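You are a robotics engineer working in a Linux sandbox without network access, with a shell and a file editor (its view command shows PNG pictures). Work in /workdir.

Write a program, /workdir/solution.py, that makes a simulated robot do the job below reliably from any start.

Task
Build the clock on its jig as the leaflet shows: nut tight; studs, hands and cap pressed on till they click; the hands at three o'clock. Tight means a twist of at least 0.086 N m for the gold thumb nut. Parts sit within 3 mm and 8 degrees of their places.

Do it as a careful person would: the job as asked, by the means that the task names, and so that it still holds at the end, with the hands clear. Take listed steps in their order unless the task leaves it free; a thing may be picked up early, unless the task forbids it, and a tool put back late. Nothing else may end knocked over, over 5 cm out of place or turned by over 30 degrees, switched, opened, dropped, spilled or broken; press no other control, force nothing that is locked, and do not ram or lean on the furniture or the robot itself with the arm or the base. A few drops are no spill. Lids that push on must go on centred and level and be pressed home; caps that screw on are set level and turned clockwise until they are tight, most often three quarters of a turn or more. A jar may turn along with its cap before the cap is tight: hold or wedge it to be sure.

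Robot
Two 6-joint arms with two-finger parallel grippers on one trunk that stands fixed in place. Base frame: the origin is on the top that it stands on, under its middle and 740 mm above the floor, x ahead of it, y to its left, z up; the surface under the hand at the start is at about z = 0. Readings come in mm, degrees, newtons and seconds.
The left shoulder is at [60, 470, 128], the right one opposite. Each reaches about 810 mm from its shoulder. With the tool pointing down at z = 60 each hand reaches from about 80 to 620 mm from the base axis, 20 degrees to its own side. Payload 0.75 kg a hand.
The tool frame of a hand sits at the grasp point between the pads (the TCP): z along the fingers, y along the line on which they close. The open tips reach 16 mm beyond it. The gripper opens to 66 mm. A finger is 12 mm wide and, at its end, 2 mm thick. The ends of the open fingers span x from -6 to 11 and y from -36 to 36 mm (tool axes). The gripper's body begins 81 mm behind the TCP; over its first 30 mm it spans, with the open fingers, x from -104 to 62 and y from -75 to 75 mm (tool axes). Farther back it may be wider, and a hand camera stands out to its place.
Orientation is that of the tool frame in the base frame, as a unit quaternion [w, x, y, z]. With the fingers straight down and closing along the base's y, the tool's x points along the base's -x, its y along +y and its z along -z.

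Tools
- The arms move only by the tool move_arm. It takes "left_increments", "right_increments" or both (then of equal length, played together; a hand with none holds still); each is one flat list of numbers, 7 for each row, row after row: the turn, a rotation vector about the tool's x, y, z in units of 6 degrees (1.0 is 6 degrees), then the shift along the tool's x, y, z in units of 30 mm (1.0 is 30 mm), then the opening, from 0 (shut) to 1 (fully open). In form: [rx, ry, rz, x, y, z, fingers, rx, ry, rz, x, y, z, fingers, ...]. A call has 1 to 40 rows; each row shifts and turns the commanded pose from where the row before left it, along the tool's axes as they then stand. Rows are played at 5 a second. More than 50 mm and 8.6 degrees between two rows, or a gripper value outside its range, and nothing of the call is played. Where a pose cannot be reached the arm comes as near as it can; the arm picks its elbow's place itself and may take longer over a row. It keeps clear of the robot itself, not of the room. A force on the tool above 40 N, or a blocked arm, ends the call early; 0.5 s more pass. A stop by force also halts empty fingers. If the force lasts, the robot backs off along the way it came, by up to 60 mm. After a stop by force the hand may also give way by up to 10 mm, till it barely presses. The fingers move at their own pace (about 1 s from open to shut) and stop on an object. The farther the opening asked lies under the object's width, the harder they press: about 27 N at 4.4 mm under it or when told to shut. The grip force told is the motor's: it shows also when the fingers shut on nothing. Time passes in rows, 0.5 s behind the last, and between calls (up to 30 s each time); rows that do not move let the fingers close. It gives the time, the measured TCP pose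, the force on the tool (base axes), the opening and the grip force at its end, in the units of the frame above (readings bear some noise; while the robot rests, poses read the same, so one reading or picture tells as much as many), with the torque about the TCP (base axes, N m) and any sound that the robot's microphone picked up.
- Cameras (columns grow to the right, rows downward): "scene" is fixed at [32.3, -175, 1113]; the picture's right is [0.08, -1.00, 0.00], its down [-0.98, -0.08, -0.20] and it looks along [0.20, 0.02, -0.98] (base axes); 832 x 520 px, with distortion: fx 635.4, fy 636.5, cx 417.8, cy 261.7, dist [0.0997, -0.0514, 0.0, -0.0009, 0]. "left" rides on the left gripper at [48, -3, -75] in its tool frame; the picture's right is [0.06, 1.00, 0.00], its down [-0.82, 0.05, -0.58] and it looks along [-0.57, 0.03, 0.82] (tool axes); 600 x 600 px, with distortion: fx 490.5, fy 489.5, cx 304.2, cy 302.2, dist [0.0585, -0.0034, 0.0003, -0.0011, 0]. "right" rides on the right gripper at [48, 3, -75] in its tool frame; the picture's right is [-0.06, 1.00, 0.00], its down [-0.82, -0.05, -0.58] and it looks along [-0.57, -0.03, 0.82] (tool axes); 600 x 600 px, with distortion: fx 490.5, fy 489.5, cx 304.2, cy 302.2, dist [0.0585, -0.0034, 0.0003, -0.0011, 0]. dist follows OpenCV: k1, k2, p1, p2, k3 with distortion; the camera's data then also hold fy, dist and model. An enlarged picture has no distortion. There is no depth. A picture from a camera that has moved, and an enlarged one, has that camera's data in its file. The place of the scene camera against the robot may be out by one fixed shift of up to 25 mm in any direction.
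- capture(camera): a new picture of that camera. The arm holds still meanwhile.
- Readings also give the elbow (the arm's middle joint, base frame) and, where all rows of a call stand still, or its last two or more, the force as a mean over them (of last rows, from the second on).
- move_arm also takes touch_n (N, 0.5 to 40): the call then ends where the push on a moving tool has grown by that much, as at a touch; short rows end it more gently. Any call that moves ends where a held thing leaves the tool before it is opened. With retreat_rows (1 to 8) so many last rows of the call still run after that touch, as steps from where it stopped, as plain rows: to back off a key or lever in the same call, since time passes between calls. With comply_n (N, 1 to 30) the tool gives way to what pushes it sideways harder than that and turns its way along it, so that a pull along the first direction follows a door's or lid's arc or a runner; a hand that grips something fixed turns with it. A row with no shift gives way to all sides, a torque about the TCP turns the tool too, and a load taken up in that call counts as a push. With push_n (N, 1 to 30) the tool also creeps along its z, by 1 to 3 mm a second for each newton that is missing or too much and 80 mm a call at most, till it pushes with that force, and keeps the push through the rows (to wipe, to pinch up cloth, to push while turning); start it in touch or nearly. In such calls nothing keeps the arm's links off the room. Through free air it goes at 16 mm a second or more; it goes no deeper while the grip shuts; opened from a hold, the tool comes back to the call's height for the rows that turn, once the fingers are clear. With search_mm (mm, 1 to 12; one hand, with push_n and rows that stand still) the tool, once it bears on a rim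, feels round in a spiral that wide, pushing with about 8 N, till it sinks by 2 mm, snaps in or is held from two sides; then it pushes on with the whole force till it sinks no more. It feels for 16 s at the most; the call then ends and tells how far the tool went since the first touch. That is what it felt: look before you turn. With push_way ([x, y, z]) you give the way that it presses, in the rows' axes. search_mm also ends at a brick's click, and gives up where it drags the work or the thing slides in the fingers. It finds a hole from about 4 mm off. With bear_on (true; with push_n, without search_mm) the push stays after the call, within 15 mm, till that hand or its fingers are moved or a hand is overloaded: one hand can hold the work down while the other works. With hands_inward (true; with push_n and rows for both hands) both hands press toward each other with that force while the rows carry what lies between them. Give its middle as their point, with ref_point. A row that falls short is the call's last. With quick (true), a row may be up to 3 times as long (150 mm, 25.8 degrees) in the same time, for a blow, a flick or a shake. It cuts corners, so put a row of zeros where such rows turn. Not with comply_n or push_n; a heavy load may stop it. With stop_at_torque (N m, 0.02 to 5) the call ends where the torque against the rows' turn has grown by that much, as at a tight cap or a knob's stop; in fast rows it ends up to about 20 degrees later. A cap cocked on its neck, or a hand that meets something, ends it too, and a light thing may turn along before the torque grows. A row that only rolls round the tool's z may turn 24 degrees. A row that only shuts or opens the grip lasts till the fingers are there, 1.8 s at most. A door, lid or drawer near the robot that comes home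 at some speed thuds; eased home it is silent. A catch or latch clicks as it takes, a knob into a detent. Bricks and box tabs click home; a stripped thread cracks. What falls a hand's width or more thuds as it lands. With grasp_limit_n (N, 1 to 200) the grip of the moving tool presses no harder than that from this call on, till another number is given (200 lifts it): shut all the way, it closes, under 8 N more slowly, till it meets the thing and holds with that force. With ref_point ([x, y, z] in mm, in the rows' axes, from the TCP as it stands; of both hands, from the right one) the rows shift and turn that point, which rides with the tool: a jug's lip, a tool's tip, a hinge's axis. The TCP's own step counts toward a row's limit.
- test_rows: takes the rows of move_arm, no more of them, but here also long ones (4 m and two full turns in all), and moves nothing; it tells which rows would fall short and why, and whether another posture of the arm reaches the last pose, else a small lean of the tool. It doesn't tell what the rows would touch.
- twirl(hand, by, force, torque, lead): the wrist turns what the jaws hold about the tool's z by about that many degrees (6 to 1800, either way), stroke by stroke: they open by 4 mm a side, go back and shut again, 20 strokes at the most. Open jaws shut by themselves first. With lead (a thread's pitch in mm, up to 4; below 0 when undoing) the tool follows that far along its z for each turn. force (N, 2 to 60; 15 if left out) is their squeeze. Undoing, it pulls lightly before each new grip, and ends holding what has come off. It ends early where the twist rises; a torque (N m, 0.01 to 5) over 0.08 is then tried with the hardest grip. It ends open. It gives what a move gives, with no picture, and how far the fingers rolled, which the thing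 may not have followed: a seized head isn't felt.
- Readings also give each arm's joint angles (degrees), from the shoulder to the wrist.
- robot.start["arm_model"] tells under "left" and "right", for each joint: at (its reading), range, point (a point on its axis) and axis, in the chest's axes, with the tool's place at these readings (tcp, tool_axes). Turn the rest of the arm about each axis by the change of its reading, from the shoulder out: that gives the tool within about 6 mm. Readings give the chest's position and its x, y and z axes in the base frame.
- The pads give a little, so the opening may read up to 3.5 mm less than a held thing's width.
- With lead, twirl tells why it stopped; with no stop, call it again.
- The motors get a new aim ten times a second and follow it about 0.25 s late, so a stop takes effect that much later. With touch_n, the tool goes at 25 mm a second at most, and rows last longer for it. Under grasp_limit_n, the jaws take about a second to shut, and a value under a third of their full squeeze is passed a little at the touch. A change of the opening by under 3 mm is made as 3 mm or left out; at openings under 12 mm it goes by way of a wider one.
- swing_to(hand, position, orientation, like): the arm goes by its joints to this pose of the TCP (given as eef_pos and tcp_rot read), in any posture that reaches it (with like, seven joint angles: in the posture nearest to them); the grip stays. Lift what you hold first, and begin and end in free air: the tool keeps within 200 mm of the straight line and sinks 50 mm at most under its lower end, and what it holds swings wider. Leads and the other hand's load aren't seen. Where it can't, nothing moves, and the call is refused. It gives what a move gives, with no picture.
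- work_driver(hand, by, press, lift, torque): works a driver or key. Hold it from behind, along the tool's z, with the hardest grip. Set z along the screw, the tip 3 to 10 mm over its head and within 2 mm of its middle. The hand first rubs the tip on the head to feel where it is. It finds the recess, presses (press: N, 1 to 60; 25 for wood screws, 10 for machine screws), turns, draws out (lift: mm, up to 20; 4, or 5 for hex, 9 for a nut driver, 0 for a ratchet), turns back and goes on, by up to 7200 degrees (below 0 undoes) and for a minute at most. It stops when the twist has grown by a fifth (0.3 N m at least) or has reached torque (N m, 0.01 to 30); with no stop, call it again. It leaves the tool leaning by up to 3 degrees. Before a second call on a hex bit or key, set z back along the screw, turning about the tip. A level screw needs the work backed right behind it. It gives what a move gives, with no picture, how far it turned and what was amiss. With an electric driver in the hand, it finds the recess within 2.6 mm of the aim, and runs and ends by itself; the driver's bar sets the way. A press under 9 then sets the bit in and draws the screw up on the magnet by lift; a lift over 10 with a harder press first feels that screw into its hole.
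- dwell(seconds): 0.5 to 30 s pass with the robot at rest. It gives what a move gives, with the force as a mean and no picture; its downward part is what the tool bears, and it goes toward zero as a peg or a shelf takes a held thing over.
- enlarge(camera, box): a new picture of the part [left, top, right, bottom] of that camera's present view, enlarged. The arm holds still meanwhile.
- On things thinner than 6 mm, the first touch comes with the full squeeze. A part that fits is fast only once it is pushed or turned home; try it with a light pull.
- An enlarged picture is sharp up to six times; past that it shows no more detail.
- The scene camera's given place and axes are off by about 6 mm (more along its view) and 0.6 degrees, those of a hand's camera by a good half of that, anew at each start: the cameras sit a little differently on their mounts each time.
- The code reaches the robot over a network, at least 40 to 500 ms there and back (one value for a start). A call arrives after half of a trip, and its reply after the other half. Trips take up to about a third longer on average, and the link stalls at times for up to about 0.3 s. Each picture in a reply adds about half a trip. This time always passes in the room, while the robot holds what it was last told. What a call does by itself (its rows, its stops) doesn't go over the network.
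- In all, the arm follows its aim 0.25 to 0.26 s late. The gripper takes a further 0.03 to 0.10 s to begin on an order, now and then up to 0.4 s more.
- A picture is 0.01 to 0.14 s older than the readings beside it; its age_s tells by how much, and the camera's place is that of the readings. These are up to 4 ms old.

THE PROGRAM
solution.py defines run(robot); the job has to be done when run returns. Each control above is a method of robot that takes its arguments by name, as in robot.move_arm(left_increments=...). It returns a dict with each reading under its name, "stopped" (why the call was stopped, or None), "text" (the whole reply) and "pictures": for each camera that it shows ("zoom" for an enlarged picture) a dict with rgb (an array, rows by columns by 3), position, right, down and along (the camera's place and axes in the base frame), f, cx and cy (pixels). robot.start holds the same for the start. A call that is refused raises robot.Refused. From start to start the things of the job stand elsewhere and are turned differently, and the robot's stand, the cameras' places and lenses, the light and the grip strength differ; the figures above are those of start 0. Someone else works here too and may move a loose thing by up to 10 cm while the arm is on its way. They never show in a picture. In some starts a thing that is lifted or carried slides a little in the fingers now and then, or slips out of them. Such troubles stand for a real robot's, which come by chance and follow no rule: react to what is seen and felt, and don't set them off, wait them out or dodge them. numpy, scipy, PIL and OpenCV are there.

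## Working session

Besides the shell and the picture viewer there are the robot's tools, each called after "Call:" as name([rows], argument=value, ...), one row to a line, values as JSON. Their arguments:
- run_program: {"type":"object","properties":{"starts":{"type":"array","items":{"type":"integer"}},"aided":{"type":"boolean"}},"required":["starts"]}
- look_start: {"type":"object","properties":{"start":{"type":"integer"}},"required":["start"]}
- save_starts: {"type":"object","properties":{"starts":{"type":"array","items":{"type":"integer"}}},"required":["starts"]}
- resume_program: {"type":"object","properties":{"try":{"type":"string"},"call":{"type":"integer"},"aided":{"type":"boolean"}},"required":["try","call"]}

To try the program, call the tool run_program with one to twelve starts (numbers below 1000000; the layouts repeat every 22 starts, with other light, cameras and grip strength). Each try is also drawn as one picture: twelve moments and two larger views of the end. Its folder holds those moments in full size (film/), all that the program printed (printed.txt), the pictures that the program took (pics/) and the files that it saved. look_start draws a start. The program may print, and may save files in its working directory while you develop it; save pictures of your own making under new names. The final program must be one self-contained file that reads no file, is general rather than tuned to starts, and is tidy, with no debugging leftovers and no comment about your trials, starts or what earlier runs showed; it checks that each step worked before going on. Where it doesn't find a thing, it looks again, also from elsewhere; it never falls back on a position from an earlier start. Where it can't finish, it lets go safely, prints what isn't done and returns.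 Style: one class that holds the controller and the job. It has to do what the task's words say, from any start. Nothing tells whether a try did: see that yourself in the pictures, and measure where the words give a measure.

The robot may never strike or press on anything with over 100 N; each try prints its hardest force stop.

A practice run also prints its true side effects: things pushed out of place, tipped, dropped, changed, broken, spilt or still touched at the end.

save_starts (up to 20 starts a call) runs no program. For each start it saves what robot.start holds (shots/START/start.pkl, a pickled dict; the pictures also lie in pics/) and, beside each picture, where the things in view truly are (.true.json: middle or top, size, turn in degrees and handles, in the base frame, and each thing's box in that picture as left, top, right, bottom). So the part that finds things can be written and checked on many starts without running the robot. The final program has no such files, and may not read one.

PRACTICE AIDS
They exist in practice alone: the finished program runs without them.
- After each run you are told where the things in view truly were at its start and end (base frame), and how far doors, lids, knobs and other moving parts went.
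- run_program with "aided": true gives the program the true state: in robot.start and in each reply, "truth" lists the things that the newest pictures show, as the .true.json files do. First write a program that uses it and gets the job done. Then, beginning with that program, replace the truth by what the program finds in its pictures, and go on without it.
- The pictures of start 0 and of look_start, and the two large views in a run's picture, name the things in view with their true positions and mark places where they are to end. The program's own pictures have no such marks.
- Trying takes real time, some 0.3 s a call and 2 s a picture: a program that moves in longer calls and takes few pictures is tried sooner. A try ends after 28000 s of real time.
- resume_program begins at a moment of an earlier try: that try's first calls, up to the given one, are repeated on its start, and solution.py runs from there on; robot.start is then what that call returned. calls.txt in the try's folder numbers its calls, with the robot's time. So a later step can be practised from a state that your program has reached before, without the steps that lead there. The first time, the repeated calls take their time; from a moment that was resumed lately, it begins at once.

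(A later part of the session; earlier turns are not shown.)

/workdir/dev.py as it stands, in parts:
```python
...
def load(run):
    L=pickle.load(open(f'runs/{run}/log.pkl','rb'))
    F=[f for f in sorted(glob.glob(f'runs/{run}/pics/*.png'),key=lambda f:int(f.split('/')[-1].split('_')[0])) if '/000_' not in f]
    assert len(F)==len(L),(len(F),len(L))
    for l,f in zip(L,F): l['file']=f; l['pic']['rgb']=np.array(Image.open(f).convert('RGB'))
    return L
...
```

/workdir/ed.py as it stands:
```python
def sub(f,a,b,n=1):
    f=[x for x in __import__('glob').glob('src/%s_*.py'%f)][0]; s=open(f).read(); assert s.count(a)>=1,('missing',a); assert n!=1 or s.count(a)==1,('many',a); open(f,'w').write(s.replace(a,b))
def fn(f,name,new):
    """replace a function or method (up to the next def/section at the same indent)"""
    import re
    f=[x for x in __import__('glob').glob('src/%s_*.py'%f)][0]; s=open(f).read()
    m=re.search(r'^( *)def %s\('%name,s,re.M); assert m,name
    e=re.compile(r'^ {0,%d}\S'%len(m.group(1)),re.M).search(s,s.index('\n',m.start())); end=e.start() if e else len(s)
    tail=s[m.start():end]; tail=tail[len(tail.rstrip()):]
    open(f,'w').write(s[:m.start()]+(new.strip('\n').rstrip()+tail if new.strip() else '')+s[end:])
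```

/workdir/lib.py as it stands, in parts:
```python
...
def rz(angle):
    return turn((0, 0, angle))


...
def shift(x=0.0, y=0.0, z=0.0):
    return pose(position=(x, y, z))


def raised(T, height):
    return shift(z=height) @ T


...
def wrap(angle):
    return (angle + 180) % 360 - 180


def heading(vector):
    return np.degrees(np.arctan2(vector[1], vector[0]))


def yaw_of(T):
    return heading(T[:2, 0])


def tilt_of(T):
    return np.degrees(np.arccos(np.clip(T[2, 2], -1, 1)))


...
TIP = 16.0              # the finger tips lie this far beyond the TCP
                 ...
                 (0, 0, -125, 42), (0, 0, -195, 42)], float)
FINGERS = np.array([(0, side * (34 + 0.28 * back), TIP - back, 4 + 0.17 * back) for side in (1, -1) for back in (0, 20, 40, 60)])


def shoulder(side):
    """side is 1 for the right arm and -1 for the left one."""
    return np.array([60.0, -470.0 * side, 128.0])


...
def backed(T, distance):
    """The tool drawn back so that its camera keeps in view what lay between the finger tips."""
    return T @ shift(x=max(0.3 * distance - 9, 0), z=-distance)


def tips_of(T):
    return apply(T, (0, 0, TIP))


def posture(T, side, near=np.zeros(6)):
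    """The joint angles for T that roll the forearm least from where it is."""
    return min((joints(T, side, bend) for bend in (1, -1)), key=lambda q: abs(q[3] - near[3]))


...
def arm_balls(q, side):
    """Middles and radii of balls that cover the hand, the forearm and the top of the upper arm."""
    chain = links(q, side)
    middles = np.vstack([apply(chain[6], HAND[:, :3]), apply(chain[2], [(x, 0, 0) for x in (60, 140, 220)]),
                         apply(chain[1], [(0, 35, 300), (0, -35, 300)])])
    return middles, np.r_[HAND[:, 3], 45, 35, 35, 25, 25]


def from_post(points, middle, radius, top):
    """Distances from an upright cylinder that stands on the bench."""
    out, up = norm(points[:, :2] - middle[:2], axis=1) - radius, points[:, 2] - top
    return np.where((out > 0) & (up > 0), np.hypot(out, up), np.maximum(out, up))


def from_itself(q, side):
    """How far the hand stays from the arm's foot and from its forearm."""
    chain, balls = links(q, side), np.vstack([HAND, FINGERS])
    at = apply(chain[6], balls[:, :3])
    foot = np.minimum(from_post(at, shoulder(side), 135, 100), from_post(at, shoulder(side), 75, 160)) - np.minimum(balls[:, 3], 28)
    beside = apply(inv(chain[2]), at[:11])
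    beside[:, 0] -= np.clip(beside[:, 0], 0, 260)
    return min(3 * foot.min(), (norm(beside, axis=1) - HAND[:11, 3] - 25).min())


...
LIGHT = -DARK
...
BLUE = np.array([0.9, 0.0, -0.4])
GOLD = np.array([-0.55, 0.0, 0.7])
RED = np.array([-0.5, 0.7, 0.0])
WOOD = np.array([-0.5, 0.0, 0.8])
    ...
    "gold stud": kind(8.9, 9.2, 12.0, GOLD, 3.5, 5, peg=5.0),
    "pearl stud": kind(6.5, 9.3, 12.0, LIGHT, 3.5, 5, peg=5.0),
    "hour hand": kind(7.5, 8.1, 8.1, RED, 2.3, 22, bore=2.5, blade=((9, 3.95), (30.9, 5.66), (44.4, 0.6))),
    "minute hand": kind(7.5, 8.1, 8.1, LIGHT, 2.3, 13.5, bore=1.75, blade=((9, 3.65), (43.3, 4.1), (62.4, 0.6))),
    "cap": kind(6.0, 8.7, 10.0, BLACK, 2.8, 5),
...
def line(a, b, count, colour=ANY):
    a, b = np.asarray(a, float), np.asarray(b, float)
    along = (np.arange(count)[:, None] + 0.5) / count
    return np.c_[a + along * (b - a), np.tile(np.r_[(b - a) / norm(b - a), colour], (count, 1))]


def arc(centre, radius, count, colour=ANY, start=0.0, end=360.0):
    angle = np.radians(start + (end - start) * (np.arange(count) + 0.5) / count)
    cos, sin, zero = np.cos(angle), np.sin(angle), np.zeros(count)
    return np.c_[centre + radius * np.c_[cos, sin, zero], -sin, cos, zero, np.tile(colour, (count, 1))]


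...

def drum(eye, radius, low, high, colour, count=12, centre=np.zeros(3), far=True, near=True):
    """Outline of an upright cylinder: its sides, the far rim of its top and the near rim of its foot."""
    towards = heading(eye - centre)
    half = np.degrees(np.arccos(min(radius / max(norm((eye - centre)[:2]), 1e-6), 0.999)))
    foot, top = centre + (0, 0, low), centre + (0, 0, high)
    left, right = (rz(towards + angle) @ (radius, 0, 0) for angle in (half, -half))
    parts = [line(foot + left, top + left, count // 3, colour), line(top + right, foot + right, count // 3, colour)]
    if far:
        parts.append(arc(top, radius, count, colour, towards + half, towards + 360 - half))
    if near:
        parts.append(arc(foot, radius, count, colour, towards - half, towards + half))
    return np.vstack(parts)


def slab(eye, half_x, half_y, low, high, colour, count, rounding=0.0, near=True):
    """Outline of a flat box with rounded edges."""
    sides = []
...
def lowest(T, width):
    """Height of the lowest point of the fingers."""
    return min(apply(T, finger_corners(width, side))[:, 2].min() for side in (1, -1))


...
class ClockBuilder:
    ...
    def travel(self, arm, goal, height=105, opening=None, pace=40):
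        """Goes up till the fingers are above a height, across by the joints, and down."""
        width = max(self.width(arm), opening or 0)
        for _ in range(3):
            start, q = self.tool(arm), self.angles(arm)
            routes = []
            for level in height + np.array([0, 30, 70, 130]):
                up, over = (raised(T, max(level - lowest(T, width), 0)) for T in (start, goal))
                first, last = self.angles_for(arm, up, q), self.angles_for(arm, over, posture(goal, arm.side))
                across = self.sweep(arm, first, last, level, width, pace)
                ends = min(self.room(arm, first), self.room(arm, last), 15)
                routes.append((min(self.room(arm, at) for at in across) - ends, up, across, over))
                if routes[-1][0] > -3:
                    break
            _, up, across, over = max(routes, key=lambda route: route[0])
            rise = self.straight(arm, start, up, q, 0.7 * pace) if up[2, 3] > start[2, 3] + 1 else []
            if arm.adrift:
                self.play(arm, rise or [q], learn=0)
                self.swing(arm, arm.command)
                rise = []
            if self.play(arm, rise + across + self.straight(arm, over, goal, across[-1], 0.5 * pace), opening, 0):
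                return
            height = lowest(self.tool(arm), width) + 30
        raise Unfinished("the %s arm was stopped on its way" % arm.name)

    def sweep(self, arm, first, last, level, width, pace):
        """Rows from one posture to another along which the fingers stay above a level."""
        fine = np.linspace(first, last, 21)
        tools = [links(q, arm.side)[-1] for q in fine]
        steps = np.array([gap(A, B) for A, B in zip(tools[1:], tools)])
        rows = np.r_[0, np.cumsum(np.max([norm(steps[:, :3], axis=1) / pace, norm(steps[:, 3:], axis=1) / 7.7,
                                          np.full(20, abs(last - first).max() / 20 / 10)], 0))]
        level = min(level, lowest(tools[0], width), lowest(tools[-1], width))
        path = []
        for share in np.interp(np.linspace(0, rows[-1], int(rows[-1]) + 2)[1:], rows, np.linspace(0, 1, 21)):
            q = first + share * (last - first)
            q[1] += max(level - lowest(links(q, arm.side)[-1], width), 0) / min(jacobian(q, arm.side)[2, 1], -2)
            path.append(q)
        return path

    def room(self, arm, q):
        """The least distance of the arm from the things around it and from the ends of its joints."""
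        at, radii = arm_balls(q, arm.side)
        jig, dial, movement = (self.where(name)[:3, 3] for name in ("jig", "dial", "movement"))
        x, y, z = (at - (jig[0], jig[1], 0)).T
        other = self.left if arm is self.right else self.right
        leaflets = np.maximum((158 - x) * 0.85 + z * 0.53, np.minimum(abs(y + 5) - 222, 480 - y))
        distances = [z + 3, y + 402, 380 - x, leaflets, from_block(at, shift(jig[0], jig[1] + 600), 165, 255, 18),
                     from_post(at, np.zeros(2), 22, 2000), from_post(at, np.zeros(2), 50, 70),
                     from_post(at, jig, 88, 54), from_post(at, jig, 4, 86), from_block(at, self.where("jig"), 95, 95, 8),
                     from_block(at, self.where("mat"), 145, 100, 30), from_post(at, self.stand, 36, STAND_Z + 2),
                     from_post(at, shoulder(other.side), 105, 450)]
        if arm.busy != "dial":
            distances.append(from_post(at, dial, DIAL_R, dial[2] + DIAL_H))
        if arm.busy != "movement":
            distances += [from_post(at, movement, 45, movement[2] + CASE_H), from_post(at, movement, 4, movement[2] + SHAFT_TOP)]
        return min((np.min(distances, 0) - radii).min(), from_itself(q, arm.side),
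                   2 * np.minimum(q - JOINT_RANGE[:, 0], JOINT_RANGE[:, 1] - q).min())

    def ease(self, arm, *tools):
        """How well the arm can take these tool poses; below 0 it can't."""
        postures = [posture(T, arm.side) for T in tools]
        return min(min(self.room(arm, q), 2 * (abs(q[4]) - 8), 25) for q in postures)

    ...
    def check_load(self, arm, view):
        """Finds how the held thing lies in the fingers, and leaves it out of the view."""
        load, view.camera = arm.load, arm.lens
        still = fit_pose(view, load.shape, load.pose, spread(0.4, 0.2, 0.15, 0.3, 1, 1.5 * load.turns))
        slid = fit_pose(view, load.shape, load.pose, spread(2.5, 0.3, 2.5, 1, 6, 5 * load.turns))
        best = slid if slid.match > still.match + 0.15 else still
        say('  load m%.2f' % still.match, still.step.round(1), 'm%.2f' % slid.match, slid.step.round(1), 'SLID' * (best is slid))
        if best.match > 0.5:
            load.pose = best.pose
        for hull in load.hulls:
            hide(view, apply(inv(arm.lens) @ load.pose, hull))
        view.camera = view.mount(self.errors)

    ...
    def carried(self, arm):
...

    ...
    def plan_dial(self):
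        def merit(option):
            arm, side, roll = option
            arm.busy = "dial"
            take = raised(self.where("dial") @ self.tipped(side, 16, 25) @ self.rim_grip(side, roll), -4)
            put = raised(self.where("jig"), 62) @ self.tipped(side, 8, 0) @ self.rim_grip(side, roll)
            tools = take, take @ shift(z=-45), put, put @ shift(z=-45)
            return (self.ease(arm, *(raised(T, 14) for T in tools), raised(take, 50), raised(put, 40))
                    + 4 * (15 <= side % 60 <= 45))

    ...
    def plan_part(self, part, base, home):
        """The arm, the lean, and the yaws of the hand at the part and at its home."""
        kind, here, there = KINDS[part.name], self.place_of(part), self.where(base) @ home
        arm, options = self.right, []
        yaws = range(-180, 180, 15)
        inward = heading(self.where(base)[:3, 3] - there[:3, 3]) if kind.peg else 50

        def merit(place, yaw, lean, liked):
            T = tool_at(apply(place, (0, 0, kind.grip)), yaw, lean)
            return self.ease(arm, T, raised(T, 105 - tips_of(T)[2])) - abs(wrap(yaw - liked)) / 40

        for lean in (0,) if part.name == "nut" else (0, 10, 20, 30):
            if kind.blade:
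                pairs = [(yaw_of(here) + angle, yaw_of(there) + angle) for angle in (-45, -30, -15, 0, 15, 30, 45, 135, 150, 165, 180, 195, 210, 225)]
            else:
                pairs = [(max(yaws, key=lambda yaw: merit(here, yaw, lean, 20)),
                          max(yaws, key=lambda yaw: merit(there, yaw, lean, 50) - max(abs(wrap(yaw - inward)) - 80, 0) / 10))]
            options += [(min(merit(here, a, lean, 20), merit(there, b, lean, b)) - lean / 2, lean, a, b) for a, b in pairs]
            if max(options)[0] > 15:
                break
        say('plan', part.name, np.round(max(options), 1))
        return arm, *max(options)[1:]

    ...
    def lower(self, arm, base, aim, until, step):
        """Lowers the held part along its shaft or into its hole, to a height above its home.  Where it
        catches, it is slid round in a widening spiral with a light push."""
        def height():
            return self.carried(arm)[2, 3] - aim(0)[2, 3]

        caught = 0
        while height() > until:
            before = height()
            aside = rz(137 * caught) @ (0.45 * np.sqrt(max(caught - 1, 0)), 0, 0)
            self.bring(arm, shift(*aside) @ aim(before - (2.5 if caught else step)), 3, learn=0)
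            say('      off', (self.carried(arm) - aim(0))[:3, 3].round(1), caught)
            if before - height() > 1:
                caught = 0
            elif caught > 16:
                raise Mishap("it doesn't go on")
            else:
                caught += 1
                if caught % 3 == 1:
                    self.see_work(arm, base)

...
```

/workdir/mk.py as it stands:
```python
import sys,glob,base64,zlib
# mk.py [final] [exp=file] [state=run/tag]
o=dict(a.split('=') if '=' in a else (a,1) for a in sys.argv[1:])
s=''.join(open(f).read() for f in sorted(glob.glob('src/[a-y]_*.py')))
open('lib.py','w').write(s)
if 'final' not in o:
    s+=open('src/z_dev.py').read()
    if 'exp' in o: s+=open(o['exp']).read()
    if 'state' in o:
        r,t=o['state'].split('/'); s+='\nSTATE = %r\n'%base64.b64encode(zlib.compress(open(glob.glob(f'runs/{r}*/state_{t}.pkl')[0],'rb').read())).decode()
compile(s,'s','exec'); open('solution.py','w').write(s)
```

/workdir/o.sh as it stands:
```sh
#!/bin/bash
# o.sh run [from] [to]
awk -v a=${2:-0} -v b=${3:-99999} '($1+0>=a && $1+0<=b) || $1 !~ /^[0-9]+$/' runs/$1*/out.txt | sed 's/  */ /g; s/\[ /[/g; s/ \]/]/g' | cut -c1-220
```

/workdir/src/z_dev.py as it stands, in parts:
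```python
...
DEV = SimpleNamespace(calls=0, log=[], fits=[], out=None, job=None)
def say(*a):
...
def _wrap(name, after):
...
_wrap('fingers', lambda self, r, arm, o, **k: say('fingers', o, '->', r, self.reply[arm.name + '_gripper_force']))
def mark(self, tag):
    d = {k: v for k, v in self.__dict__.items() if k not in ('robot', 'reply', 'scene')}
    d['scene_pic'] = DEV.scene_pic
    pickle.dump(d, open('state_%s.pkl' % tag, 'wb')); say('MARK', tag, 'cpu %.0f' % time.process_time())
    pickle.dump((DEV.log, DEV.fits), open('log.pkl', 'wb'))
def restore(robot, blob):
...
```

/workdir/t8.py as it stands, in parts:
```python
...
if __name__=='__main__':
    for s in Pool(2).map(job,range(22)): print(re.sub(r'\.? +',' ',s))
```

```bash
cd /workdir && for s in 0 2 4; do echo "== $s"; ./o.sh 024_start$s | awk '/MARK nut/{p=1} p' | grep -E "plan|off|LEFT|press|PRESSED|SLID|snap" | sed 's/tips.*F/F/; s/press\/fit_part r n[0-9]//; s/!! move_arm None//' | tr '\n' ';' | sed 's/;[0-9]* plan/\nplan/g; s/;[0-9]* /; /g' | cut -c1-420 | head -9; echo; done
```

```text
== 0
289 plan gold stud [24.9 0. 15. 105.]; off [-0. 0.3 4.4] 0; off [0.2 -0.6 2.7] 0; off [0.3 -0.3 1.1] 0; 469s  F [-1 0 14] w 16.5; 470s  F [-1 0 17] w 16.5; 471s  F [0 0 18] w 16.5;  ['heard: snap']; LEFT gold stud ['snap'] m0.64 [0.1 -0.1 0.2 0. 0. -0.]
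plan gold stud [24.9 0. 15. 45.]; off [-0.3 -0.2 2.6] 0; off [0.3 0.3 1.2] 0; 497s  F [-4 -2 15] w 16.5; 498s  F [-6 -5 19] w 16.5;  ['heard: snap']; 500s  F [-4 -4 20] w 16.5; LEFT gold stud ['snap'] m0.62 [-0. -0.1 0.5 0. 0. -0.]
plan gold stud [14.1 20. -15. 45.]; off [-0. -0.4 4.9] 0; off [-0.3 -0.8 3.5] 0; off [-0.3 -0.7 3.4] 0; off [0.1 0.1 3.1] 1; off [0. 0.1 3.2] 2; off [0.3 0.3 3.3] 3; off [0.5 0.7 3.2] 4; off [0.5 0.4 3.5] 5; off [0.6 0.4 3.2] 6;  ['heard: snap']; off [-0. -0.1 2.2] 7; LEFT gold stud ['snap'] m0.91 [-0. -0.1 0.4 0. -0. 0.]
plan gold stud [18.8 10. -30. -15.]; load m0.85 [0.3 0.1 0. 0.1 -0.3 0.] m1.00 [-2.9 0.1 2.4 -0.1 -12.2 -0.] SLID; load m0.76 [-0.8 -0.8 -0. -0.1 -1. -0.] m0.98 [-0.7 -0. -1.4 -0.2 -9.1 0.] SLID; off [1. 0.1 3.1] 0; off [1.3 0.3 2.9] 0; off [1. 0.3 2.9] 1; off [1. 0.3 2.9] 2; off [1. 0.3 2.8] 3; off [1.1 0.3 3.] 4; off [1.2 -0.2 2.7] 5; off [1.3 -0.1 2.7] 6; off [1.6 -0.5 2.7] 7; off [2.5 -0.5 2.1] 8; 564s  F [2 2 6]
plan pearl stud [24.9 0. 15. 75.]; off [0.4 -0.5 2.1] 0; 603s  F [0 0 11] w 11.6; 604s  F [0 0 16] w 11.6; 606s  F [-2 -2 17] w 11.6; LEFT pearl stud [] m1.00 [0.2 -0.2 1. -0. 0. -0.]; 610s press_home/fit_part r n1 F [-6 -6 -1] w 24.4; 612s press_home/fit_part r n4 F [1 1 4] w 0.0; 613s press_home/fit_part r n2 F [0 0 5] w 0.0; 614s press_home/fit_part r n1 F [2 1 4] w 0.0; 615s press/press_home r n2 F [0 0 8] w 0.0;
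plan pearl stud [24.9 0. 15. 45.]; off [-0.1 0.3 4.3] 0; off [0.1 0.2 2.1] 0; 637s  F [-1 0 14] w 11.6; 638s  F [-4 -3 18] w 11.6; 640s  F [0 0 17] w 11.6;  ['heard: snap']; LEFT pearl stud ['snap'] m1.00 [-0.1 -0. 0.5 0. 0. -0.]
plan pearl stud [24.9 0. 15. 45.]; off [-0.1 0.2 3.5] 0; off [0.2 -0.1 1.5] 0; 663s  F [0 -1 15] w 11.6;  ['heard: snap']; 664s  F [-3 -4 17] w 11.6; LEFT pearl stud ['snap'] m1.00 [-0.1 -0.1 0.3 0. 0. -0.]
plan pearl stud [16.6 10. 15. 45.]; off [0.9 0.1 3.5] 0; off [-0.5 0. 2.5] 0; off [-0.4 0.1 1.] 1; 688s  F [2 1 16] w 11.6;  ['heard: snap']; 688s  F [2 3 18] w 11.6; LEFT pearl stud ['snap'] m1.00 [-0.1 -0.3 0.6 0. 0. -0.]
plan pearl stud [19.1 10. -15. 45.]; load m0.67 [0.3 0. 0. -0. 0.2 -0.] m0.92 [-0.4 -0. 1.4 -0. -11.4 -0.] SLID; load m0.77 [0.1 -0. 0. -0. -0.1 -0.] m1.00 [1.2 0. -2.4 0.1 10.2 0.] SLID; off [-0.1 0.2 5.3] 0; off [0.3 0.5 3.1] 1; off [0.3 0.5 2.3] 0; off [0.2 0.4 2.3] 1; off [0.1 0.2 2.3] 2; off [0.2 0.2 2.4] 3; off [0.1 0.4 2.4] 4; off [0.1 0.3 2.4] 5; off [0.5 0.8 2.4] 6; off [0.2 0.5 2.6] 7; off [0.3 0.5 2.3] 8; 

== 2
281 plan gold stud [24.9 0. 15. 105.]; off [-0.1 0. 1.9] 0; 491s  F [2 2 12] w 16.5; 492s  F [1 1 15] w 16.5; 493s  F [3 2 16] w 16.5; LEFT gold stud [] m0.68 [0.3 0.1 1.5 0. 0. 0.]; 499s press_home/fit_part r n1 F [-8 -7 -1] w 29.6; 501s press_home/fit_part r n3 F [1 0 4] w 0.0; 502s press_home/fit_part r n2 F [2 2 4] w 0.0; 503s press_home/fit_part r n1 F [-2 -4 4] w 0.0; 504s press/press_home r n2 F [4 3 13] w 0.0
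plan gold stud [24.8 0. 30. 45.]; off [-0.1 0.5 3.3] 0; off [-0.3 0.2 1.3] 0; 531s  F [2 2 16] w 16.5;  ['heard: snap']; 532s  F [0 1 18] w 16.5; LEFT gold stud ['snap'] m0.56 [-0.2 0. 0.2 0. -0. 0.]
plan gold stud [14.5 20. 0. 45.]; off [-1.8 -1.5 5.9] 0; off [-0.8 -0.5 5.8] 1; off [-0.4 -0.4 1.8] 2; 560s  F [4 4 13] w 16.5;  ['heard: snap']; 562s  F [4 4 16] w 16.5; LEFT gold stud ['snap'] m0.98 [-0.1 -0.1 0.4 0. -0. 0.]
plan gold stud [23.7 0. 60. -15.];

== 4
270 plan gold stud [24.9 0. 15. 105.]; off [-0.5 -0.4 2.] 0; 508s  F [5 4 12] w 16.2; 510s  F [0 0 12] w 16.3; 511s  F [0 0 16] w 16.3; LEFT gold stud [] m0.64 [0.3 0.1 1.2 0. 0. 0.]; 517s press_home/fit_part r n2 F [1 0 -7] w 29.3; 520s press_home/fit_part r n4 F [2 1 4] w 0.0; 521s press_home/fit_part r n2 F [1 2 5] w 0.0; 522s press_home/fit_part r n2 F [3 1 6] w 0.0; 523s press/press_home r n2 F [1 2 12] w 0.0; 5
plan gold stud [24.4 0. 45. 45.]; off [-0.1 0.2 3.5] 0; off [0.3 -0.4 1.3] 0; 553s  F [0 0 16] w 16.0; 554s  F [-4 -2 19] w 16.0;  ['heard: snap']; 555s  F [-4 -1 19] w 16.0; LEFT gold stud ['snap'] m0.61 [-0.1 -0. 0.3 0. 0. -0.]
plan gold stud [14.5 20. 0. 45.];
```

```bash
cd /workdir && cat > e.py <<'E'
from ed import *
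sub('a','''FINGERS = np.array([(0, side * (34 + 0.28 * back), TIP - back, 4 + 0.17 * back) for side in (1, -1) for back in (0, 20, 40, 60)])
''','''FINGERS = np.array([(x * 0.52 * back, y * (35 + 0.45 * back), TIP - back, 0)
                    for x in (1, -1) for y in (1, 0, -1) for back in range(0, 97, 12)])
''')
sub('a','''    foot = np.minimum(from_post(at, shoulder(side), 135, 100), from_post(at, shoulder(side), 75, 160)) - np.minimum(balls[:, 3], 28)
''','''    foot = np.minimum(from_post(at, shoulder(side), 125, 85), from_post(at, shoulder(side), 75, 160)) - balls[:, 3]
''')
sub('a','45, 35, 35, 25, 25]','45, 35, 35, 12, 12]')
fn('b','drum','''
def drum(eye, radius, low, high, colour, count=12, centre=np.zeros(3), far=True, near=True):
    """Outline of an upright cylinder: its sides, the far rim of its top and the near rim of its foot."""
    towards, out = heading(eye - centre), max(norm((eye - centre)[:2]), 1.001 * radius)
    half = np.degrees(np.arccos(radius / out))
    foot, top = centre + (0, 0, low), centre + (0, 0, high)
    left, right = (rz(towards + angle) @ (radius, 0, 0) for angle in (half, -half))
    on_side = round(count / 3 * min(2.5 * np.sqrt(out ** 2 - radius ** 2) / norm(eye - top), 1))
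    on_foot = round(count * half / 90)
    parts = [line(foot + left, top + left, on_side, colour), line(top + right, foot + right, on_side, colour)]
    if far:
        parts.append(arc(top, radius, 2 * count - on_foot, colour, towards + half, towards + 360 - half))
    if near:
        parts.append(arc(foot, radius, on_foot, colour, towards - half, towards + half))
    return np.vstack(parts)
''')
sub('a','''GOLD = np''','''GOLD = np''') if 0 else None
sub('b','RED = np','WHITE = np.array([-1.1, 0.0, 0.6])\nRED = np')
sub('b','9.3, 12.0, LIGHT','9.3, 12.0, WHITE'); sub('b','8.1, 8.1, LIGHT','8.1, 8.1, WHITE')
sub('d','best = slid if slid.match > still.match + 0.15 else still','best = slid if slid.match > 0.8 and still.match < 0.55 else still')
sub('d','''up, over = (raised(T, max(level - lowest(T, width), 0)) for T in (start, goal))''','''up, over = (self.aloft(arm, T, level - lowest(T, width)) for T in (start, goal))''')
sub('d','''    def sweep(''','''    def aloft(self, arm, T, rise):
        """The tool raised, and also farther out where the arm would have to fold up too tightly."""
        outward = rz(heading(T[:3, 3] - shoulder(arm.side)))
        return max((shift(*outward @ (slant, 0, 1) * max(rise, 0)) @ T for slant in (0, 0.3, 0.6)),
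                   key=lambda up: min(self.ease(arm, up), 15))

    def sweep(''')
sub('d','''        at, radii = arm_balls(q, arm.side)
''','''        at, radii = arm_balls(q + self.errors[self.slots[arm.name][:6]], arm.side)
''')
sub('d','''postures = [posture(T, arm.side) for T in tools]''','''postures = [posture(T, arm.side) - self.errors[self.slots[arm.name][:6]] for T in tools]''')
sub('e','''self.ease(arm, T, raised(T, 105 - tips_of(T)[2]))''','''self.ease(arm, T, backed(T, 40))''')
sub('e','if max(options)[0] > 15','if max(options)[0] > 9')
sub('e','''        yaws = range(-180, 180, 15)
''','''        yaws = heading(here[:3, 3] - shoulder(arm.side)) + np.arange(-180, 180, 15)
''')
sub('e','raised(take, 50), raised(put, 40))','raised(take, 50), raised(tools[3], 45))')
sub('e','''        while height() > until:
''','''        while height() > until + 0.3 * min(caught, 4) and "snap" not in self.sounds:
''')
sub('z','''    d['scene_pic'] = DEV.scene_pic
''','''    d['scene_pic'] = DEV.scene_pic
    for a in ('left', 'right'): d[a] = SimpleNamespace(**{**vars(d[a]), 'load': None})
''')
sub('z','''def mark(''','''def _load(self, r, arm, view):
    T = self.carried(arm); tr = DEV.log[-1][2].get('truth')
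    if tr:
        tr = tr['things'] if isinstance(tr, dict) else tr
        t = min(tr, key=lambda t: norm(t['centre'] - T[:3, 3]))
        say('  TRUE', t['name'], (t['centre'] - T[:3, 3]).round(1), 'tilt', t['tilt'], '%.0f' % tilt_of(T), 'yaw %.0f' % wrap(t['yaw'] - yaw_of(T)))
_wrap('check_load', _load)
def mark(''')
E
python3 e.py; python3 mk.py; python3 - <<'E'
import pickle
from lib import *
B,OK=pickle.load(open('bound.pkl','rb')); print(np.percentile([from_itself(q,1) for q in B["the arm would meet the robot's body"]],[0,50,90,97,100]))
E
sed -i 's/range(22)/(3,6,11,18,19,20)/' t8.py; python3 t8.py
```

```text
[-110.02211723  -33.35001244   -9.84658021   -0.42176092   22.37153111]
3 left (75, 90) 16 | hou[24 0 51 45.] r342 min[ 24 0 66 -30.] r357 pea[ 17 10 23 -37.] r202 pea[ 19 10 -5 130.] r181 pea[12 10 24 69.] r175 pea[15 20 16 46.] r165 pea[ 6 30 16 46.] r139 pea[-14 30 11 56.] r125 pea[-14 30 5 50.] r130
6 left (135, -90) 21 | hou[24 0 39 45.] r384 min[ 24 0 54 -30.] r366 pea[ 20 10 18 138.] r229 pea[ 16 10 -38 97.] r203 pea[20 10 34 49.] r233 pea[15 20 26 56.] r196 pea[12 20 -0 45.] r164 pea[12 20 14 44.] r141
11 right (200, 90) 29 | hou[24 0 54 45.] r354 min[ 24 0 54 -45.] r372 pea[ 13 10 23 -37.] r212 pea[ 14 10 -20 130.] r193 pea[18 10 41 71.] r190 pea[13 20 45 45.] r173 pea[ 9 20 15 45.] r150 pea[ 7 20 11 56.] r139 pea[-2 30 22 52.] r145
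18 left (75, -90) 16 | hou[24 0 56 45.] r373 min[ 24 0 72 -30.] r399 pea[14 10 8 53.] r183 pea[20 10 23 53.] r167 pea[20 10 21 51.] r164 pea[ 8 20 35 50.] r175
19 right (165, 90) 29 | hou[24 0 46 60.] r367 min[ 13 0 46 -30.] r350 pea[20 10 20 50.] r179 pea[15 20 23 53.] r147 pea[-17 30 4 50.] r124
20 left (135, 90) 19 | hou[24 0 54 45.] r343 min[ 24 0 54 -45.] r365 pea[ 14 10 21 -39.] r199 pea[ 19 10 -7 128.] r182 pea[10 10 37 67.] r185 pea[12 20 29 44.] r159 pea[ 5 30 27 57.] r138 pea[ 4 30 7 52.] r131 pea[-12 30 17 47.] r142
```

Call:
run_program(starts=[25,41,42,33,28,29,31,32], aided=true)

```text
start 25: the program ran to its end; ended at 906 s after 717 calls; force stops 0; side effects: none; picture: runs/027_start25/film.png
truly, at the start (base frame, mm): clock movement middle [424.0, 90.0, 30.0], turned -31.0 degrees; poured dial middle [201.0, -24.0, 43.0], turned -85.0 degrees; rubber washer middle [334.0, -353.0, 22.0], turned 95.0 degrees; steel washer middle [339.0, -407.0, 21.0], turned 95.0 degrees; gold thumb nut middle [344.0, -459.0, 16.0], turned 95.0 degrees; gold stud middle [249.0, -505.0, 14.0], turned 95.0 degrees; gold stud middle [290.0, -453.0, 14.0], turned 95.0 degrees; gold stud middle [194.0, -414.0, 14.0], turned 95.0 degrees; gold stud middle [199.0, -462.0, 14.0], turned 95.0 degrees; pearl stud middle [190.0, -366.0, 14.0], turned 95.0 degrees; pearl stud middle [240.0, -410.0, 14.0], turned 95.0 degrees; pearl stud middle [203.0, -510.0, 14.0], turned 95.0 degrees; pearl stud middle [282.0, -358.0, 14.0], turned 95.0 degrees; pearl stud middle [245.0, -458.0, 14.0], turned 95.0 degrees; pearl stud middle [295.0, -501.0, 14.0], turned 95.0 degrees; pearl stud middle [286.0, -406.0, 14.0], turned 95.0 degrees
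truly, at the end (base frame, mm): clock movement middle [311.0, -185.0, 57.0], turned -90.0 degrees; poured dial middle [298.0, -185.0, 49.0], turned -90.0 degrees; steel washer middle [298.0, -185.0, 53.0], turned 123.0 degrees; gold thumb nut middle [298.0, -185.0, 59.0], turned 97.0 degrees; gold stud middle [298.0, -252.0, 55.0], turned 5.0 degrees; gold stud middle [365.0, -185.0, 55.0], turned -175.0 degrees; gold stud middle [231.0, -186.0, 55.0], turned 125.0 degrees; gold stud middle [298.0, -118.0, 55.0], turned 66.0 degrees; pearl stud middle [331.0, -127.0, 56.0], turned 14.0 degrees; pearl stud middle [240.0, -152.0, 55.0], turned 127.0 degrees; pearl stud middle [356.0, -152.0, 56.0], turned -144.0 degrees; pearl stud middle [356.0, -219.0, 55.0], turned 140.0 degrees; pearl stud middle [264.0, -127.0, 55.0], turned 111.0 degrees; pearl stud middle [264.0, -244.0, 55.0], turned 110.0 degrees; pearl stud middle [331.0, -243.0, 55.0], turned 125.0 degrees; pearl stud middle [240.0, -219.0, 55.0], turned 5.0 degrees

start 41: the program ran to its end; ended at 224 s after 152 calls; force stops 0; side effects: none; picture: runs/027_start41/film.png
truly, at the start (base frame, mm): clock movement middle [481.0, 102.0, 30.0], turned 28.0 degrees; poured dial middle [221.0, 7.0, 43.0], turned -38.0 degrees; rubber washer middle [349.0, -348.0, 22.0], turned 76.0 degrees; steel washer middle [336.0, -401.0, 21.0], turned 76.0 degrees; gold thumb nut middle [323.0, -451.0, 16.0], turned 76.0 degrees; gold stud middle [218.0, -464.0, 14.0], turned 76.0 degrees; gold stud middle [274.0, -429.0, 14.0], turned 76.0 degrees; gold stud middle [196.0, -360.0, 14.0], turned 76.0 degrees; gold stud middle [185.0, -406.0, 14.0], turned 76.0 degrees; pearl stud middle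 [208.0, -313.0, 14.0], turned 76.0 degrees; pearl stud middle [241.0, -371.0, 14.0], turned 76.0 degrees; pearl stud middle [173.0, -453.0, 14.0], turned 76.0 degrees; pearl stud middle [297.0, -335.0, 14.0], turned 76.0 degrees; pearl stud middle [229.0, -417.0, 14.0], turned 76.0 degrees; pearl stud middle [262.0, -475.0, 14.0], turned 76.0 degrees; pearl stud middle [286.0, -382.0, 14.0], turned 76.0 degrees
truly, at the end (base frame, mm): clock movement middle [311.0, -185.0, 56.0], turned -90.0 degrees; poured dial middle [299.0, -186.0, 54.0], turned -93.0 degrees; rubber washer middle [297.0, -186.0, 44.0], turned 158.0 degrees; steel washer middle [298.0, -186.0, 58.0], turned 110.0 degrees; gold thumb nut middle [353.0, -452.0, 16.0], turned 77.0 degrees; gold stud middle [218.0, -464.0, 14.0], turned 76.0 degrees; gold stud middle [274.0, -429.0, 14.0], turned 76.0 degrees; gold stud middle [196.0, -360.0, 14.0], turned 76.0 degrees; gold stud middle [185.0, -406.0, 14.0], turned 76.0 degrees; pearl stud middle [208.0, -313.0, 14.0], turned 76.0 degrees; pearl stud middle [241.0, -371.0, 14.0], turned 76.0 degrees; pearl stud middle [173.0, -453.0, 14.0], turned 76.0 degrees; pearl stud middle [297.0, -335.0, 14.0], turned 76.0 degrees; pearl stud middle [229.0, -418.0, 14.0], turned 76.0 degrees; pearl stud middle [262.0, -475.0, 14.0], turned 76.0 degrees; pearl stud middle [286.0, -382.0, 14.0], turned 76.0 degrees
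Mishap('it is not where it was') ['fit_part', 'take']

start 42: the program ran to its end; ended at 838 s after 470 calls; force stops 0; side effects: clock stud8 is still touched; picture: runs/027_start42/film.png
truly, at the start (base frame, mm): clock movement middle [419.0, 93.0, 30.0], turned 19.0 degrees; poured dial middle [228.0, 53.0, 43.0], turned -91.0 degrees; rubber washer middle [320.0, -357.0, 22.0], turned 99.0 degrees; steel washer middle [329.0, -410.0, 21.0], turned 99.0 degrees; gold thumb nut middle [337.0, -461.0, 16.0], turned 99.0 degrees; gold stud middle [245.0, -515.0, 14.0], turned 99.0 degrees; gold stud middle [283.0, -460.0, 14.0], turned 99.0 degrees; gold stud middle [185.0, -427.0, 14.0], turned 99.0 degrees; gold stud middle [192.0, -474.0, 14.0], turned 99.0 degrees; pearl stud middle [177.0, -380.0, 14.0], turned 99.0 degrees; pearl stud middle [230.0, -420.0, 14.0], turned 99.0 degrees; pearl stud middle [200.0, -522.0, 14.0], turned 99.0 degrees; pearl stud middle [268.0, -365.0, 14.0], turned 99.0 degrees; pearl stud middle [238.0, -467.0, 14.0], turned 99.0 degrees; pearl stud middle [291.0, -507.0, 14.0], turned 99.0 degrees; pearl stud middle [276.0, -412.0, 14.0], turned 99.0 degrees
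truly, at the end (base frame, mm): clock movement middle [311.0, -185.0, 57.0], turned -90.0 degrees; poured dial middle [298.0, -186.0, 49.0], turned -90.0 degrees; steel washer middle [299.0, -186.0, 53.0], turned 124.0 degrees; gold thumb nut middle [298.0, -185.0, 59.0], turned 97.0 degrees; gold stud middle [299.0, -253.0, 55.0], turned 99.0 degrees; gold stud middle [365.0, -185.0, 55.0], turned -171.0 degrees; gold stud middle [231.0, -186.0, 55.0], turned 129.0 degrees; gold stud middle [298.0, -119.0, 55.0], turned 84.0 degrees; pearl stud middle [177.0, -380.0, 14.0], turned 99.0 degrees; pearl stud middle [230.0, -420.0, 14.0], turned 99.0 degrees; pearl stud middle [199.0, -522.0, 14.0], turned 99.0 degrees; pearl stud middle [356.0, -219.0, 55.0], turned 144.0 degrees; pearl stud middle [237.0, -467.0, 14.0], turned 99.0 degrees; pearl stud middle [265.0, -244.0, 60.0], turned 9.0 degrees; pearl stud middle [332.0, -243.0, 55.0], turned 128.0 degrees; pearl stud middle [222.0, -372.0, 14.0], turned 99.0 degrees
Mishap("it doesn't go on") ['fit_part', 'put', 'lower']

start 33: the program ran to its end; ended at 235 s after 146 calls; force stops 0; side effects: none; picture: runs/027_start33/film.png
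truly, at the start (base frame, mm): clock movement middle [432.0, 55.0, 30.0], turned -33.0 degrees; poured dial middle [198.0, -64.0, 43.0], turned -75.0 degrees; rubber washer middle [339.0, -352.0, 22.0], turned 99.0 degrees; steel washer middle [348.0, -406.0, 21.0], turned 99.0 degrees; gold thumb nut middle [356.0, -457.0, 16.0], turned 99.0 degrees; gold stud middle [264.0, -510.0, 14.0], turned 99.0 degrees; gold stud middle [302.0, -456.0, 14.0], turned 99.0 degrees; gold stud middle [204.0, -423.0, 14.0], turned 99.0 degrees; gold stud middle [211.0, -470.0, 14.0], turned 99.0 degrees; pearl stud middle [196.0, -376.0, 14.0], turned 99.0 degrees; pearl stud middle [249.0, -416.0, 14.0], turned 99.0 degrees; pearl stud middle [219.0, -518.0, 14.0], turned 99.0 degrees; pearl stud middle [287.0, -361.0, 14.0], turned 99.0 degrees; pearl stud middle [257.0, -463.0, 14.0], turned 99.0 degrees; pearl stud middle [310.0, -503.0, 14.0], turned 99.0 degrees; pearl stud middle [294.0, -408.0, 14.0], turned 99.0 degrees
truly, at the end (base frame, mm): clock movement middle [360.0, -185.0, 56.0], turned -90.0 degrees; poured dial middle [347.0, -185.0, 49.0], turned -90.0 degrees; steel washer middle [347.0, -185.0, 53.0], turned 127.0 degrees; gold thumb nut middle [409.0, -472.0, 16.0], turned 102.0 degrees; gold stud middle [264.0, -510.0, 14.0], turned 99.0 degrees; gold stud middle [302.0, -456.0, 14.0], turned 99.0 degrees; gold stud middle [204.0, -423.0, 14.0], turned 99.0 degrees; gold stud middle [211.0, -470.0, 14.0], turned 99.0 degrees; pearl stud middle [196.0, -376.0, 14.0], turned 99.0 degrees; pearl stud middle [249.0, -416.0, 14.0], turned 99.0 degrees; pearl stud middle [219.0, -518.0, 14.0], turned 99.0 degrees; pearl stud middle [287.0, -361.0,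 14.0], turned 99.0 degrees; pearl stud middle [257.0, -463.0, 14.0], turned 99.0 degrees; pearl stud middle [310.0, -503.0, 14.0], turned 99.0 degrees; pearl stud middle [294.0, -408.0, 14.0], turned 99.0 degrees; pearl stud middle [241.0, -368.0, 14.0], turned 99.0 degrees
Mishap('it is not where it was') ['fit_part', 'take']

start 28: the program ran to its end; ended at 1039 s after 700 calls; force stops 0; side effects: none; picture: runs/027_start28/film.png
truly, at the start (base frame, mm): clock movement middle [434.0, 100.0, 30.0], turned 31.0 degrees; poured dial middle [197.0, 11.0, 43.0], turned -86.0 degrees; rubber washer middle [354.0, -340.0, 22.0], turned 84.0 degrees; steel washer middle [348.0, -394.0, 21.0], turned 84.0 degrees; gold thumb nut middle [342.0, -446.0, 16.0], turned 84.0 degrees; gold stud middle [240.0, -472.0, 14.0], turned 84.0 degrees; gold stud middle [291.0, -430.0, 14.0], turned 84.0 degrees; gold stud middle [205.0, -372.0, 14.0], turned 84.0 degrees; gold stud middle [199.0, -419.0, 14.0], turned 84.0 degrees; pearl stud middle [210.0, -324.0, 14.0], turned 84.0 degrees; pearl stud middle [250.0, -377.0, 14.0], turned 84.0 degrees; pearl stud middle [194.0, -467.0, 14.0], turned 84.0 degrees; pearl stud middle [301.0, -334.0, 14.0], turned 84.0 degrees; pearl stud middle [245.0, -425.0, 14.0], turned 84.0 degrees; pearl stud middle [285.0, -477.0, 14.0], turned 84.0 degrees; pearl stud middle [296.0, -382.0, 14.0], turned 84.0 degrees
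truly, at the end (base frame, mm): clock movement middle [311.0, -185.0, 57.0], turned -90.0 degrees; poured dial middle [298.0, -185.0, 49.0], turned -90.0 degrees; steel washer middle [299.0, -185.0, 53.0], turned 112.0 degrees; gold thumb nut middle [298.0, -185.0, 59.0], turned 86.0 degrees; gold stud middle [298.0, -252.0, 55.0], turned 112.0 degrees; gold stud middle [365.0, -185.0, 55.0], turned 158.0 degrees; gold stud middle [231.0, -184.0, 55.0], turned 113.0 degrees; gold stud middle [299.0, -118.0, 55.0], turned 53.0 degrees; pearl stud middle [332.0, -127.0, 55.0], turned 143.0 degrees; pearl stud middle [240.0, -151.0, 55.0], turned 100.0 degrees; pearl stud middle [356.0, -152.0, 55.0], turned -142.0 degrees; pearl stud middle [356.0, -219.0, 55.0], turned 143.0 degrees; pearl stud middle [265.0, -127.0, 55.0], turned 84.0 degrees; pearl stud middle [264.0, -243.0, 55.0], turned 113.0 degrees; pearl stud middle [331.0, -243.0, 55.0], turned 113.0 degrees; pearl stud middle [240.0, -218.0, 55.0], turned 114.0 degrees
Mishap('it is not where it was') ['fit_part', 'take']

start 29: the program ran to its end; ended at 945 s after 713 calls; force stops 0; side effects: none; picture: runs/027_start29/film.png
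truly, at the start (base frame, mm): clock movement middle [448.0, 35.0, 30.0], turned -2.0 degrees; poured dial middle [280.0, 27.0, 43.0], turned -81.0 degrees; rubber washer middle [341.0, -327.0, 22.0], turned 91.0 degrees; steel washer middle [342.0, -381.0, 21.0], turned 91.0 degrees; gold thumb nut middle [343.0, -433.0, 16.0], turned 91.0 degrees; gold stud middle [245.0, -474.0, 14.0], turned 91.0 degrees; gold stud middle [290.0, -425.0, 14.0], turned 91.0 degrees; gold stud middle [197.0, -379.0, 14.0], turned 91.0 degrees; gold stud middle [198.0, -427.0, 14.0], turned 91.0 degrees; pearl stud middle [196.0, -331.0, 14.0], turned 91.0 degrees; pearl stud middle [243.0, -378.0, 14.0], turned 91.0 degrees; pearl stud middle [199.0, -475.0, 14.0], turned 91.0 degrees; pearl stud middle [288.0, -329.0, 14.0], turned 91.0 degrees; pearl stud middle [244.0, -426.0, 14.0], turned 91.0 degrees; pearl stud middle [291.0, -473.0, 14.0], turned 91.0 degrees; pearl stud middle [289.0, -377.0, 14.0], turned 91.0 degrees
truly, at the end (base frame, mm): clock movement middle [361.0, -185.0, 57.0], turned -90.0 degrees; poured dial middle [348.0, -185.0, 49.0], turned -90.0 degrees; steel washer middle [348.0, -185.0, 53.0], turned 118.0 degrees; gold thumb nut middle [348.0, -185.0, 59.0], turned 90.0 degrees; gold stud middle [348.0, -252.0, 55.0], turned 122.0 degrees; gold stud middle [415.0, -185.0, 55.0], turned 169.0 degrees; gold stud middle [281.0, -185.0, 55.0], turned 121.0 degrees; gold stud middle [348.0, -118.0, 55.0], turned 62.0 degrees; pearl stud middle [381.0, -127.0, 55.0], turned 32.0 degrees; pearl stud middle [290.0, -151.0, 55.0], turned 107.0 degrees; pearl stud middle [406.0, -151.0, 55.0], turned -133.0 degrees; pearl stud middle [406.0, -218.0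, 55.0], turned 151.0 degrees; pearl stud middle [314.0, -127.0, 55.0], turned 92.0 degrees; pearl stud middle [314.0, -243.0, 55.0], turned 122.0 degrees; pearl stud middle [381.0, -243.0, 55.0], turned 121.0 degrees; pearl stud middle [290.0, -218.0, 55.0], turned 121.0 degrees

start 31: the program ran to its end; ended at 927 s after 755 calls; force stops 0; side effects: none; picture: runs/027_start31/film.png
truly, at the start (base frame, mm): clock movement middle [446.0, 33.0, 30.0], turned 21.0 degrees; poured dial middle [214.0, -21.0, 43.0], turned -59.0 degrees; rubber washer middle [410.0, -365.0, 22.0], turned 76.0 degrees; steel washer middle [397.0, -417.0, 21.0], turned 76.0 degrees; gold thumb nut middle [384.0, -468.0, 16.0], turned 76.0 degrees; gold stud middle [279.0, -480.0, 14.0], turned 76.0 degrees; gold stud middle [335.0, -445.0, 14.0], turned 76.0 degrees; gold stud middle [258.0, -376.0, 14.0], turned 76.0 degrees; gold stud middle [246.0, -422.0, 14.0], turned 76.0 degrees; pearl stud middle [269.0, -329.0, 14.0], turned 76.0 degrees; pearl stud middle [302.0, -387.0, 14.0], turned 76.0 degrees; pearl stud middle [234.0, -469.0, 14.0], turned 76.0 degrees; pearl stud middle [359.0, -352.0, 14.0], turned 76.0 degrees; pearl stud middle [290.0, -434.0, 14.0], turned 76.0 degrees; pearl stud middle [323.0, -491.0, 14.0], turned 76.0 degrees; pearl stud middle [347.0, -398.0, 14.0], turned 76.0 degrees
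truly, at the end (base frame, mm): clock movement middle [361.0, -185.0, 57.0], turned -90.0 degrees; poured dial middle [348.0, -186.0, 49.0], turned -90.0 degrees; steel washer middle [349.0, -185.0, 53.0], turned 107.0 degrees; gold thumb nut middle [348.0, -185.0, 59.0], turned 79.0 degrees; gold stud middle [349.0, -253.0, 55.0], turned 105.0 degrees; gold stud middle [415.0, -185.0, 55.0], turned 166.0 degrees; gold stud middle [281.0, -186.0, 55.0], turned 106.0 degrees; gold stud middle [348.0, -119.0, 55.0], turned 31.0 degrees; pearl stud middle [381.0, -127.0, 55.0], turned 16.0 degrees; pearl stud middle [290.0, -153.0, 55.0], turned 106.0 degrees; pearl stud middle [406.0, -152.0, 56.0], turned -149.0 degrees; pearl stud middle [406.0, -219.0, 55.0], turned 116.0 degrees; pearl stud middle [314.0, -128.0, 55.0], turned 76.0 degrees; pearl stud middle [315.0, -244.0, 55.0], turned 91.0 degrees; pearl stud middle [382.0, -244.0, 55.0], turned 107.0 degrees; pearl stud middle [290.0, -220.0, 55.0], turned 106.0 degrees
Mishap('it is not where it was') ['fit_part', 'take']

start 32: the program ran to its end; ended at 860 s after 680 calls; force stops 0; side effects: none; picture: runs/027_start32/film.png
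truly, at the start (base frame, mm): clock movement middle [408.0, 87.0, 30.0], turned 7.0 degrees; poured dial middle [241.0, 14.0, 43.0], turned -66.0 degrees; rubber washer middle [335.0, -316.0, 22.0], turned 88.0 degrees; steel washer middle [333.0, -370.0, 21.0], turned 88.0 degrees; gold thumb nut middle [331.0, -422.0, 16.0], turned 88.0 degrees; gold stud middle [231.0, -457.0, 14.0], turned 88.0 degrees; gold stud middle [279.0, -410.0, 14.0], turned 88.0 degrees; gold stud middle [188.0, -359.0, 14.0], turned 88.0 degrees; gold stud middle [187.0, -407.0, 14.0], turned 88.0 degrees; pearl stud middle [190.0, -311.0, 14.0], turned 88.0 degrees; pearl stud middle [234.0, -361.0, 14.0], turned 88.0 degrees; pearl stud middle [185.0, -455.0, 14.0], turned 88.0 degrees; pearl stud middle [282.0, -314.0, 14.0], turned 88.0 degrees; pearl stud middle [233.0, -409.0, 14.0], turned 88.0 degrees; pearl stud middle [277.0, -458.0, 14.0], turned 88.0 degrees; pearl stud middle [280.0, -362.0, 14.0], turned 88.0 degrees
truly, at the end (base frame, mm): clock movement middle [312.0, -185.0, 57.0], turned -90.0 degrees; poured dial middle [298.0, -185.0, 49.0], turned -90.0 degrees; steel washer middle [298.0, -185.0, 53.0], turned 118.0 degrees; gold thumb nut middle [299.0, -185.0, 59.0], turned 77.0 degrees; gold stud middle [298.0, -252.0, 55.0], turned 133.0 degrees; gold stud middle [365.0, -185.0, 55.0], turned 178.0 degrees; gold stud middle [231.0, -185.0, 55.0], turned 118.0 degrees; gold stud middle [298.0, -118.0, 55.0], turned 58.0 degrees; pearl stud middle [332.0, -127.0, 55.0], turned 28.0 degrees; pearl stud middle [240.0, -152.0, 55.0], turned -2.0 degrees; pearl stud middle [356.0, -151.0, 56.0], turned -152.0 degrees; pearl stud middle [356.0, -218.0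, 55.0], turned 147.0 degrees; pearl stud middle [265.0, -127.0, 55.0], turned 73.0 degrees; pearl stud middle [265.0, -243.0, 55.0], turned 118.0 degrees; pearl stud middle [332.0, -243.0, 55.0], turned 118.0 degrees; pearl stud middle [240.0, -219.0, 55.0], turned 118.0 degrees
```

```bash
cd /workdir; for s in 25 41 42 33 28 29 31 32; do echo "== $s"; ./o.sh 027_start$s | grep -E "NEST|DIAL|MISHAP|SLID|False|!!" | grep -v "heard: snap" | cut -c1-150 | head -12; done; ./o.sh 027_start25 | grep TRUE | head -5
```

```text
== 25
55 NEST [-0.03 -1.68 -0.67 -1.24 1.42 -0.18]
118 DIAL [0.45 0.21 -0.3 0.15 0.01 0.01]
== 41
48 see left jig False m0.86 n50 s9.8 [7. -0.7 -1. -0.4 1.2 0.3] [304.4 -188.5 0.] y-0.5 t0.0
50 see left jig False m0.92 n49 s9.3 [7.2 -0.5 -0.9 -0.4 1.2 0.2] [304.4 -188.5 0.] y-0.5 t0.0
55 NEST [-5.45 -2.91 2.77 0.48 -0.07 -10.55]
77 see right movement False m0.19 n16 s0.6 [-0.1 0.1 -0.1 0. 0.1 -0.1] [308.1 -185.4 26.] y-1.3 t0.0
83 see right movement False m0.16 n37 s0.2 [-0.1 0. 0. 0. 0. 0.] [308.1 -185.4 26.] y-1.3 t0.0
89 see right movement False m0.10 n89 s0.5 [-0.1 -0.1 -0. 0. 0. -0.] [308.1 -185.4 26.] y-1.3 t0.0
123 DIAL [-0.58 -0.41 3.81 1.68 -3.08 -3.24]
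 self.fit_part("nut", "dial", shift(z=DIAL_H + 1.6))
== 42
55 NEST [0. 0.5 -1.84 0.55 0.37 0.1]
119 DIAL [-0.68 0.17 -0.62 0.13 -0.06 0.46]
== 33
55 NEST [-0.45 0.06 -1.55 0.45 0.01 0.02]
118 DIAL [-1.85 0.36 -0.15 0.19 -0.02 -0.42]
 self.fit_part("nut", "dial", shift(z=DIAL_H + 1.6))
== 28
55 NEST [-0.29 2.14 0.02 1.83 0.57 -0.28]
117 DIAL [-0.77 0.29 -0.1 0.08 -0.04 0.08]
372 load m0.36 [0. 0. 0. 0. 0.3 0.] m0.97 [-1.8 -0. 4.3 0. -0.2 0.] SLID
 self.fit_part("cap", "dial", shift(z=DIAL_H + 30.5))
== 29
55 NEST [-1.72 4. 3.22 1.86 1.86 0.09]
119 see right dial False m0.37 n465 s2.3 [0.2 4.9 2.7 -0.6 -0.2 0.1] [347.3 -187.9 45.8] y0.0 t0.2
119 DIAL [-1.46 -0.66 -0.2 0.13 -0.09 0.07]
== 31
55 NEST [0.32 0.15 -1.59 -0.4 0.49 0.25]
118 DIAL [-0.63 -0.91 0.14 0.18 0.01 0.16]
668 load m0.36 [1.4 0. 0.1 0. -0.7 0.] m0.92 [1.4 -0. -0. -0.2 -2.8 8.4] SLID
 self.fit_part("cap", "dial", shift(z=DIAL_H + 30.5))
== 32
55 NEST [-0.05 -0.42 -2.02 0.86 0.07 -0.08]
117 DIAL [-1.46 -0.95 -0.25 0.03 -0.01 -0.06]
44 TRUE clock movement [3.5 8.9 32.1] tilt 0 1 yaw -90
46 TRUE clock movement [10.3 -1.2 31.5] tilt 0 1 yaw -90
48 TRUE clock movement [11.8 -1.8 31.8] tilt 1 0 yaw -90
50 TRUE clock movement [11.7 -1.7 32.4] tilt 1 1 yaw -90
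64 TRUE rubber washer [-2. -3.2 2.3] tilt 0 1 yaw 89
```

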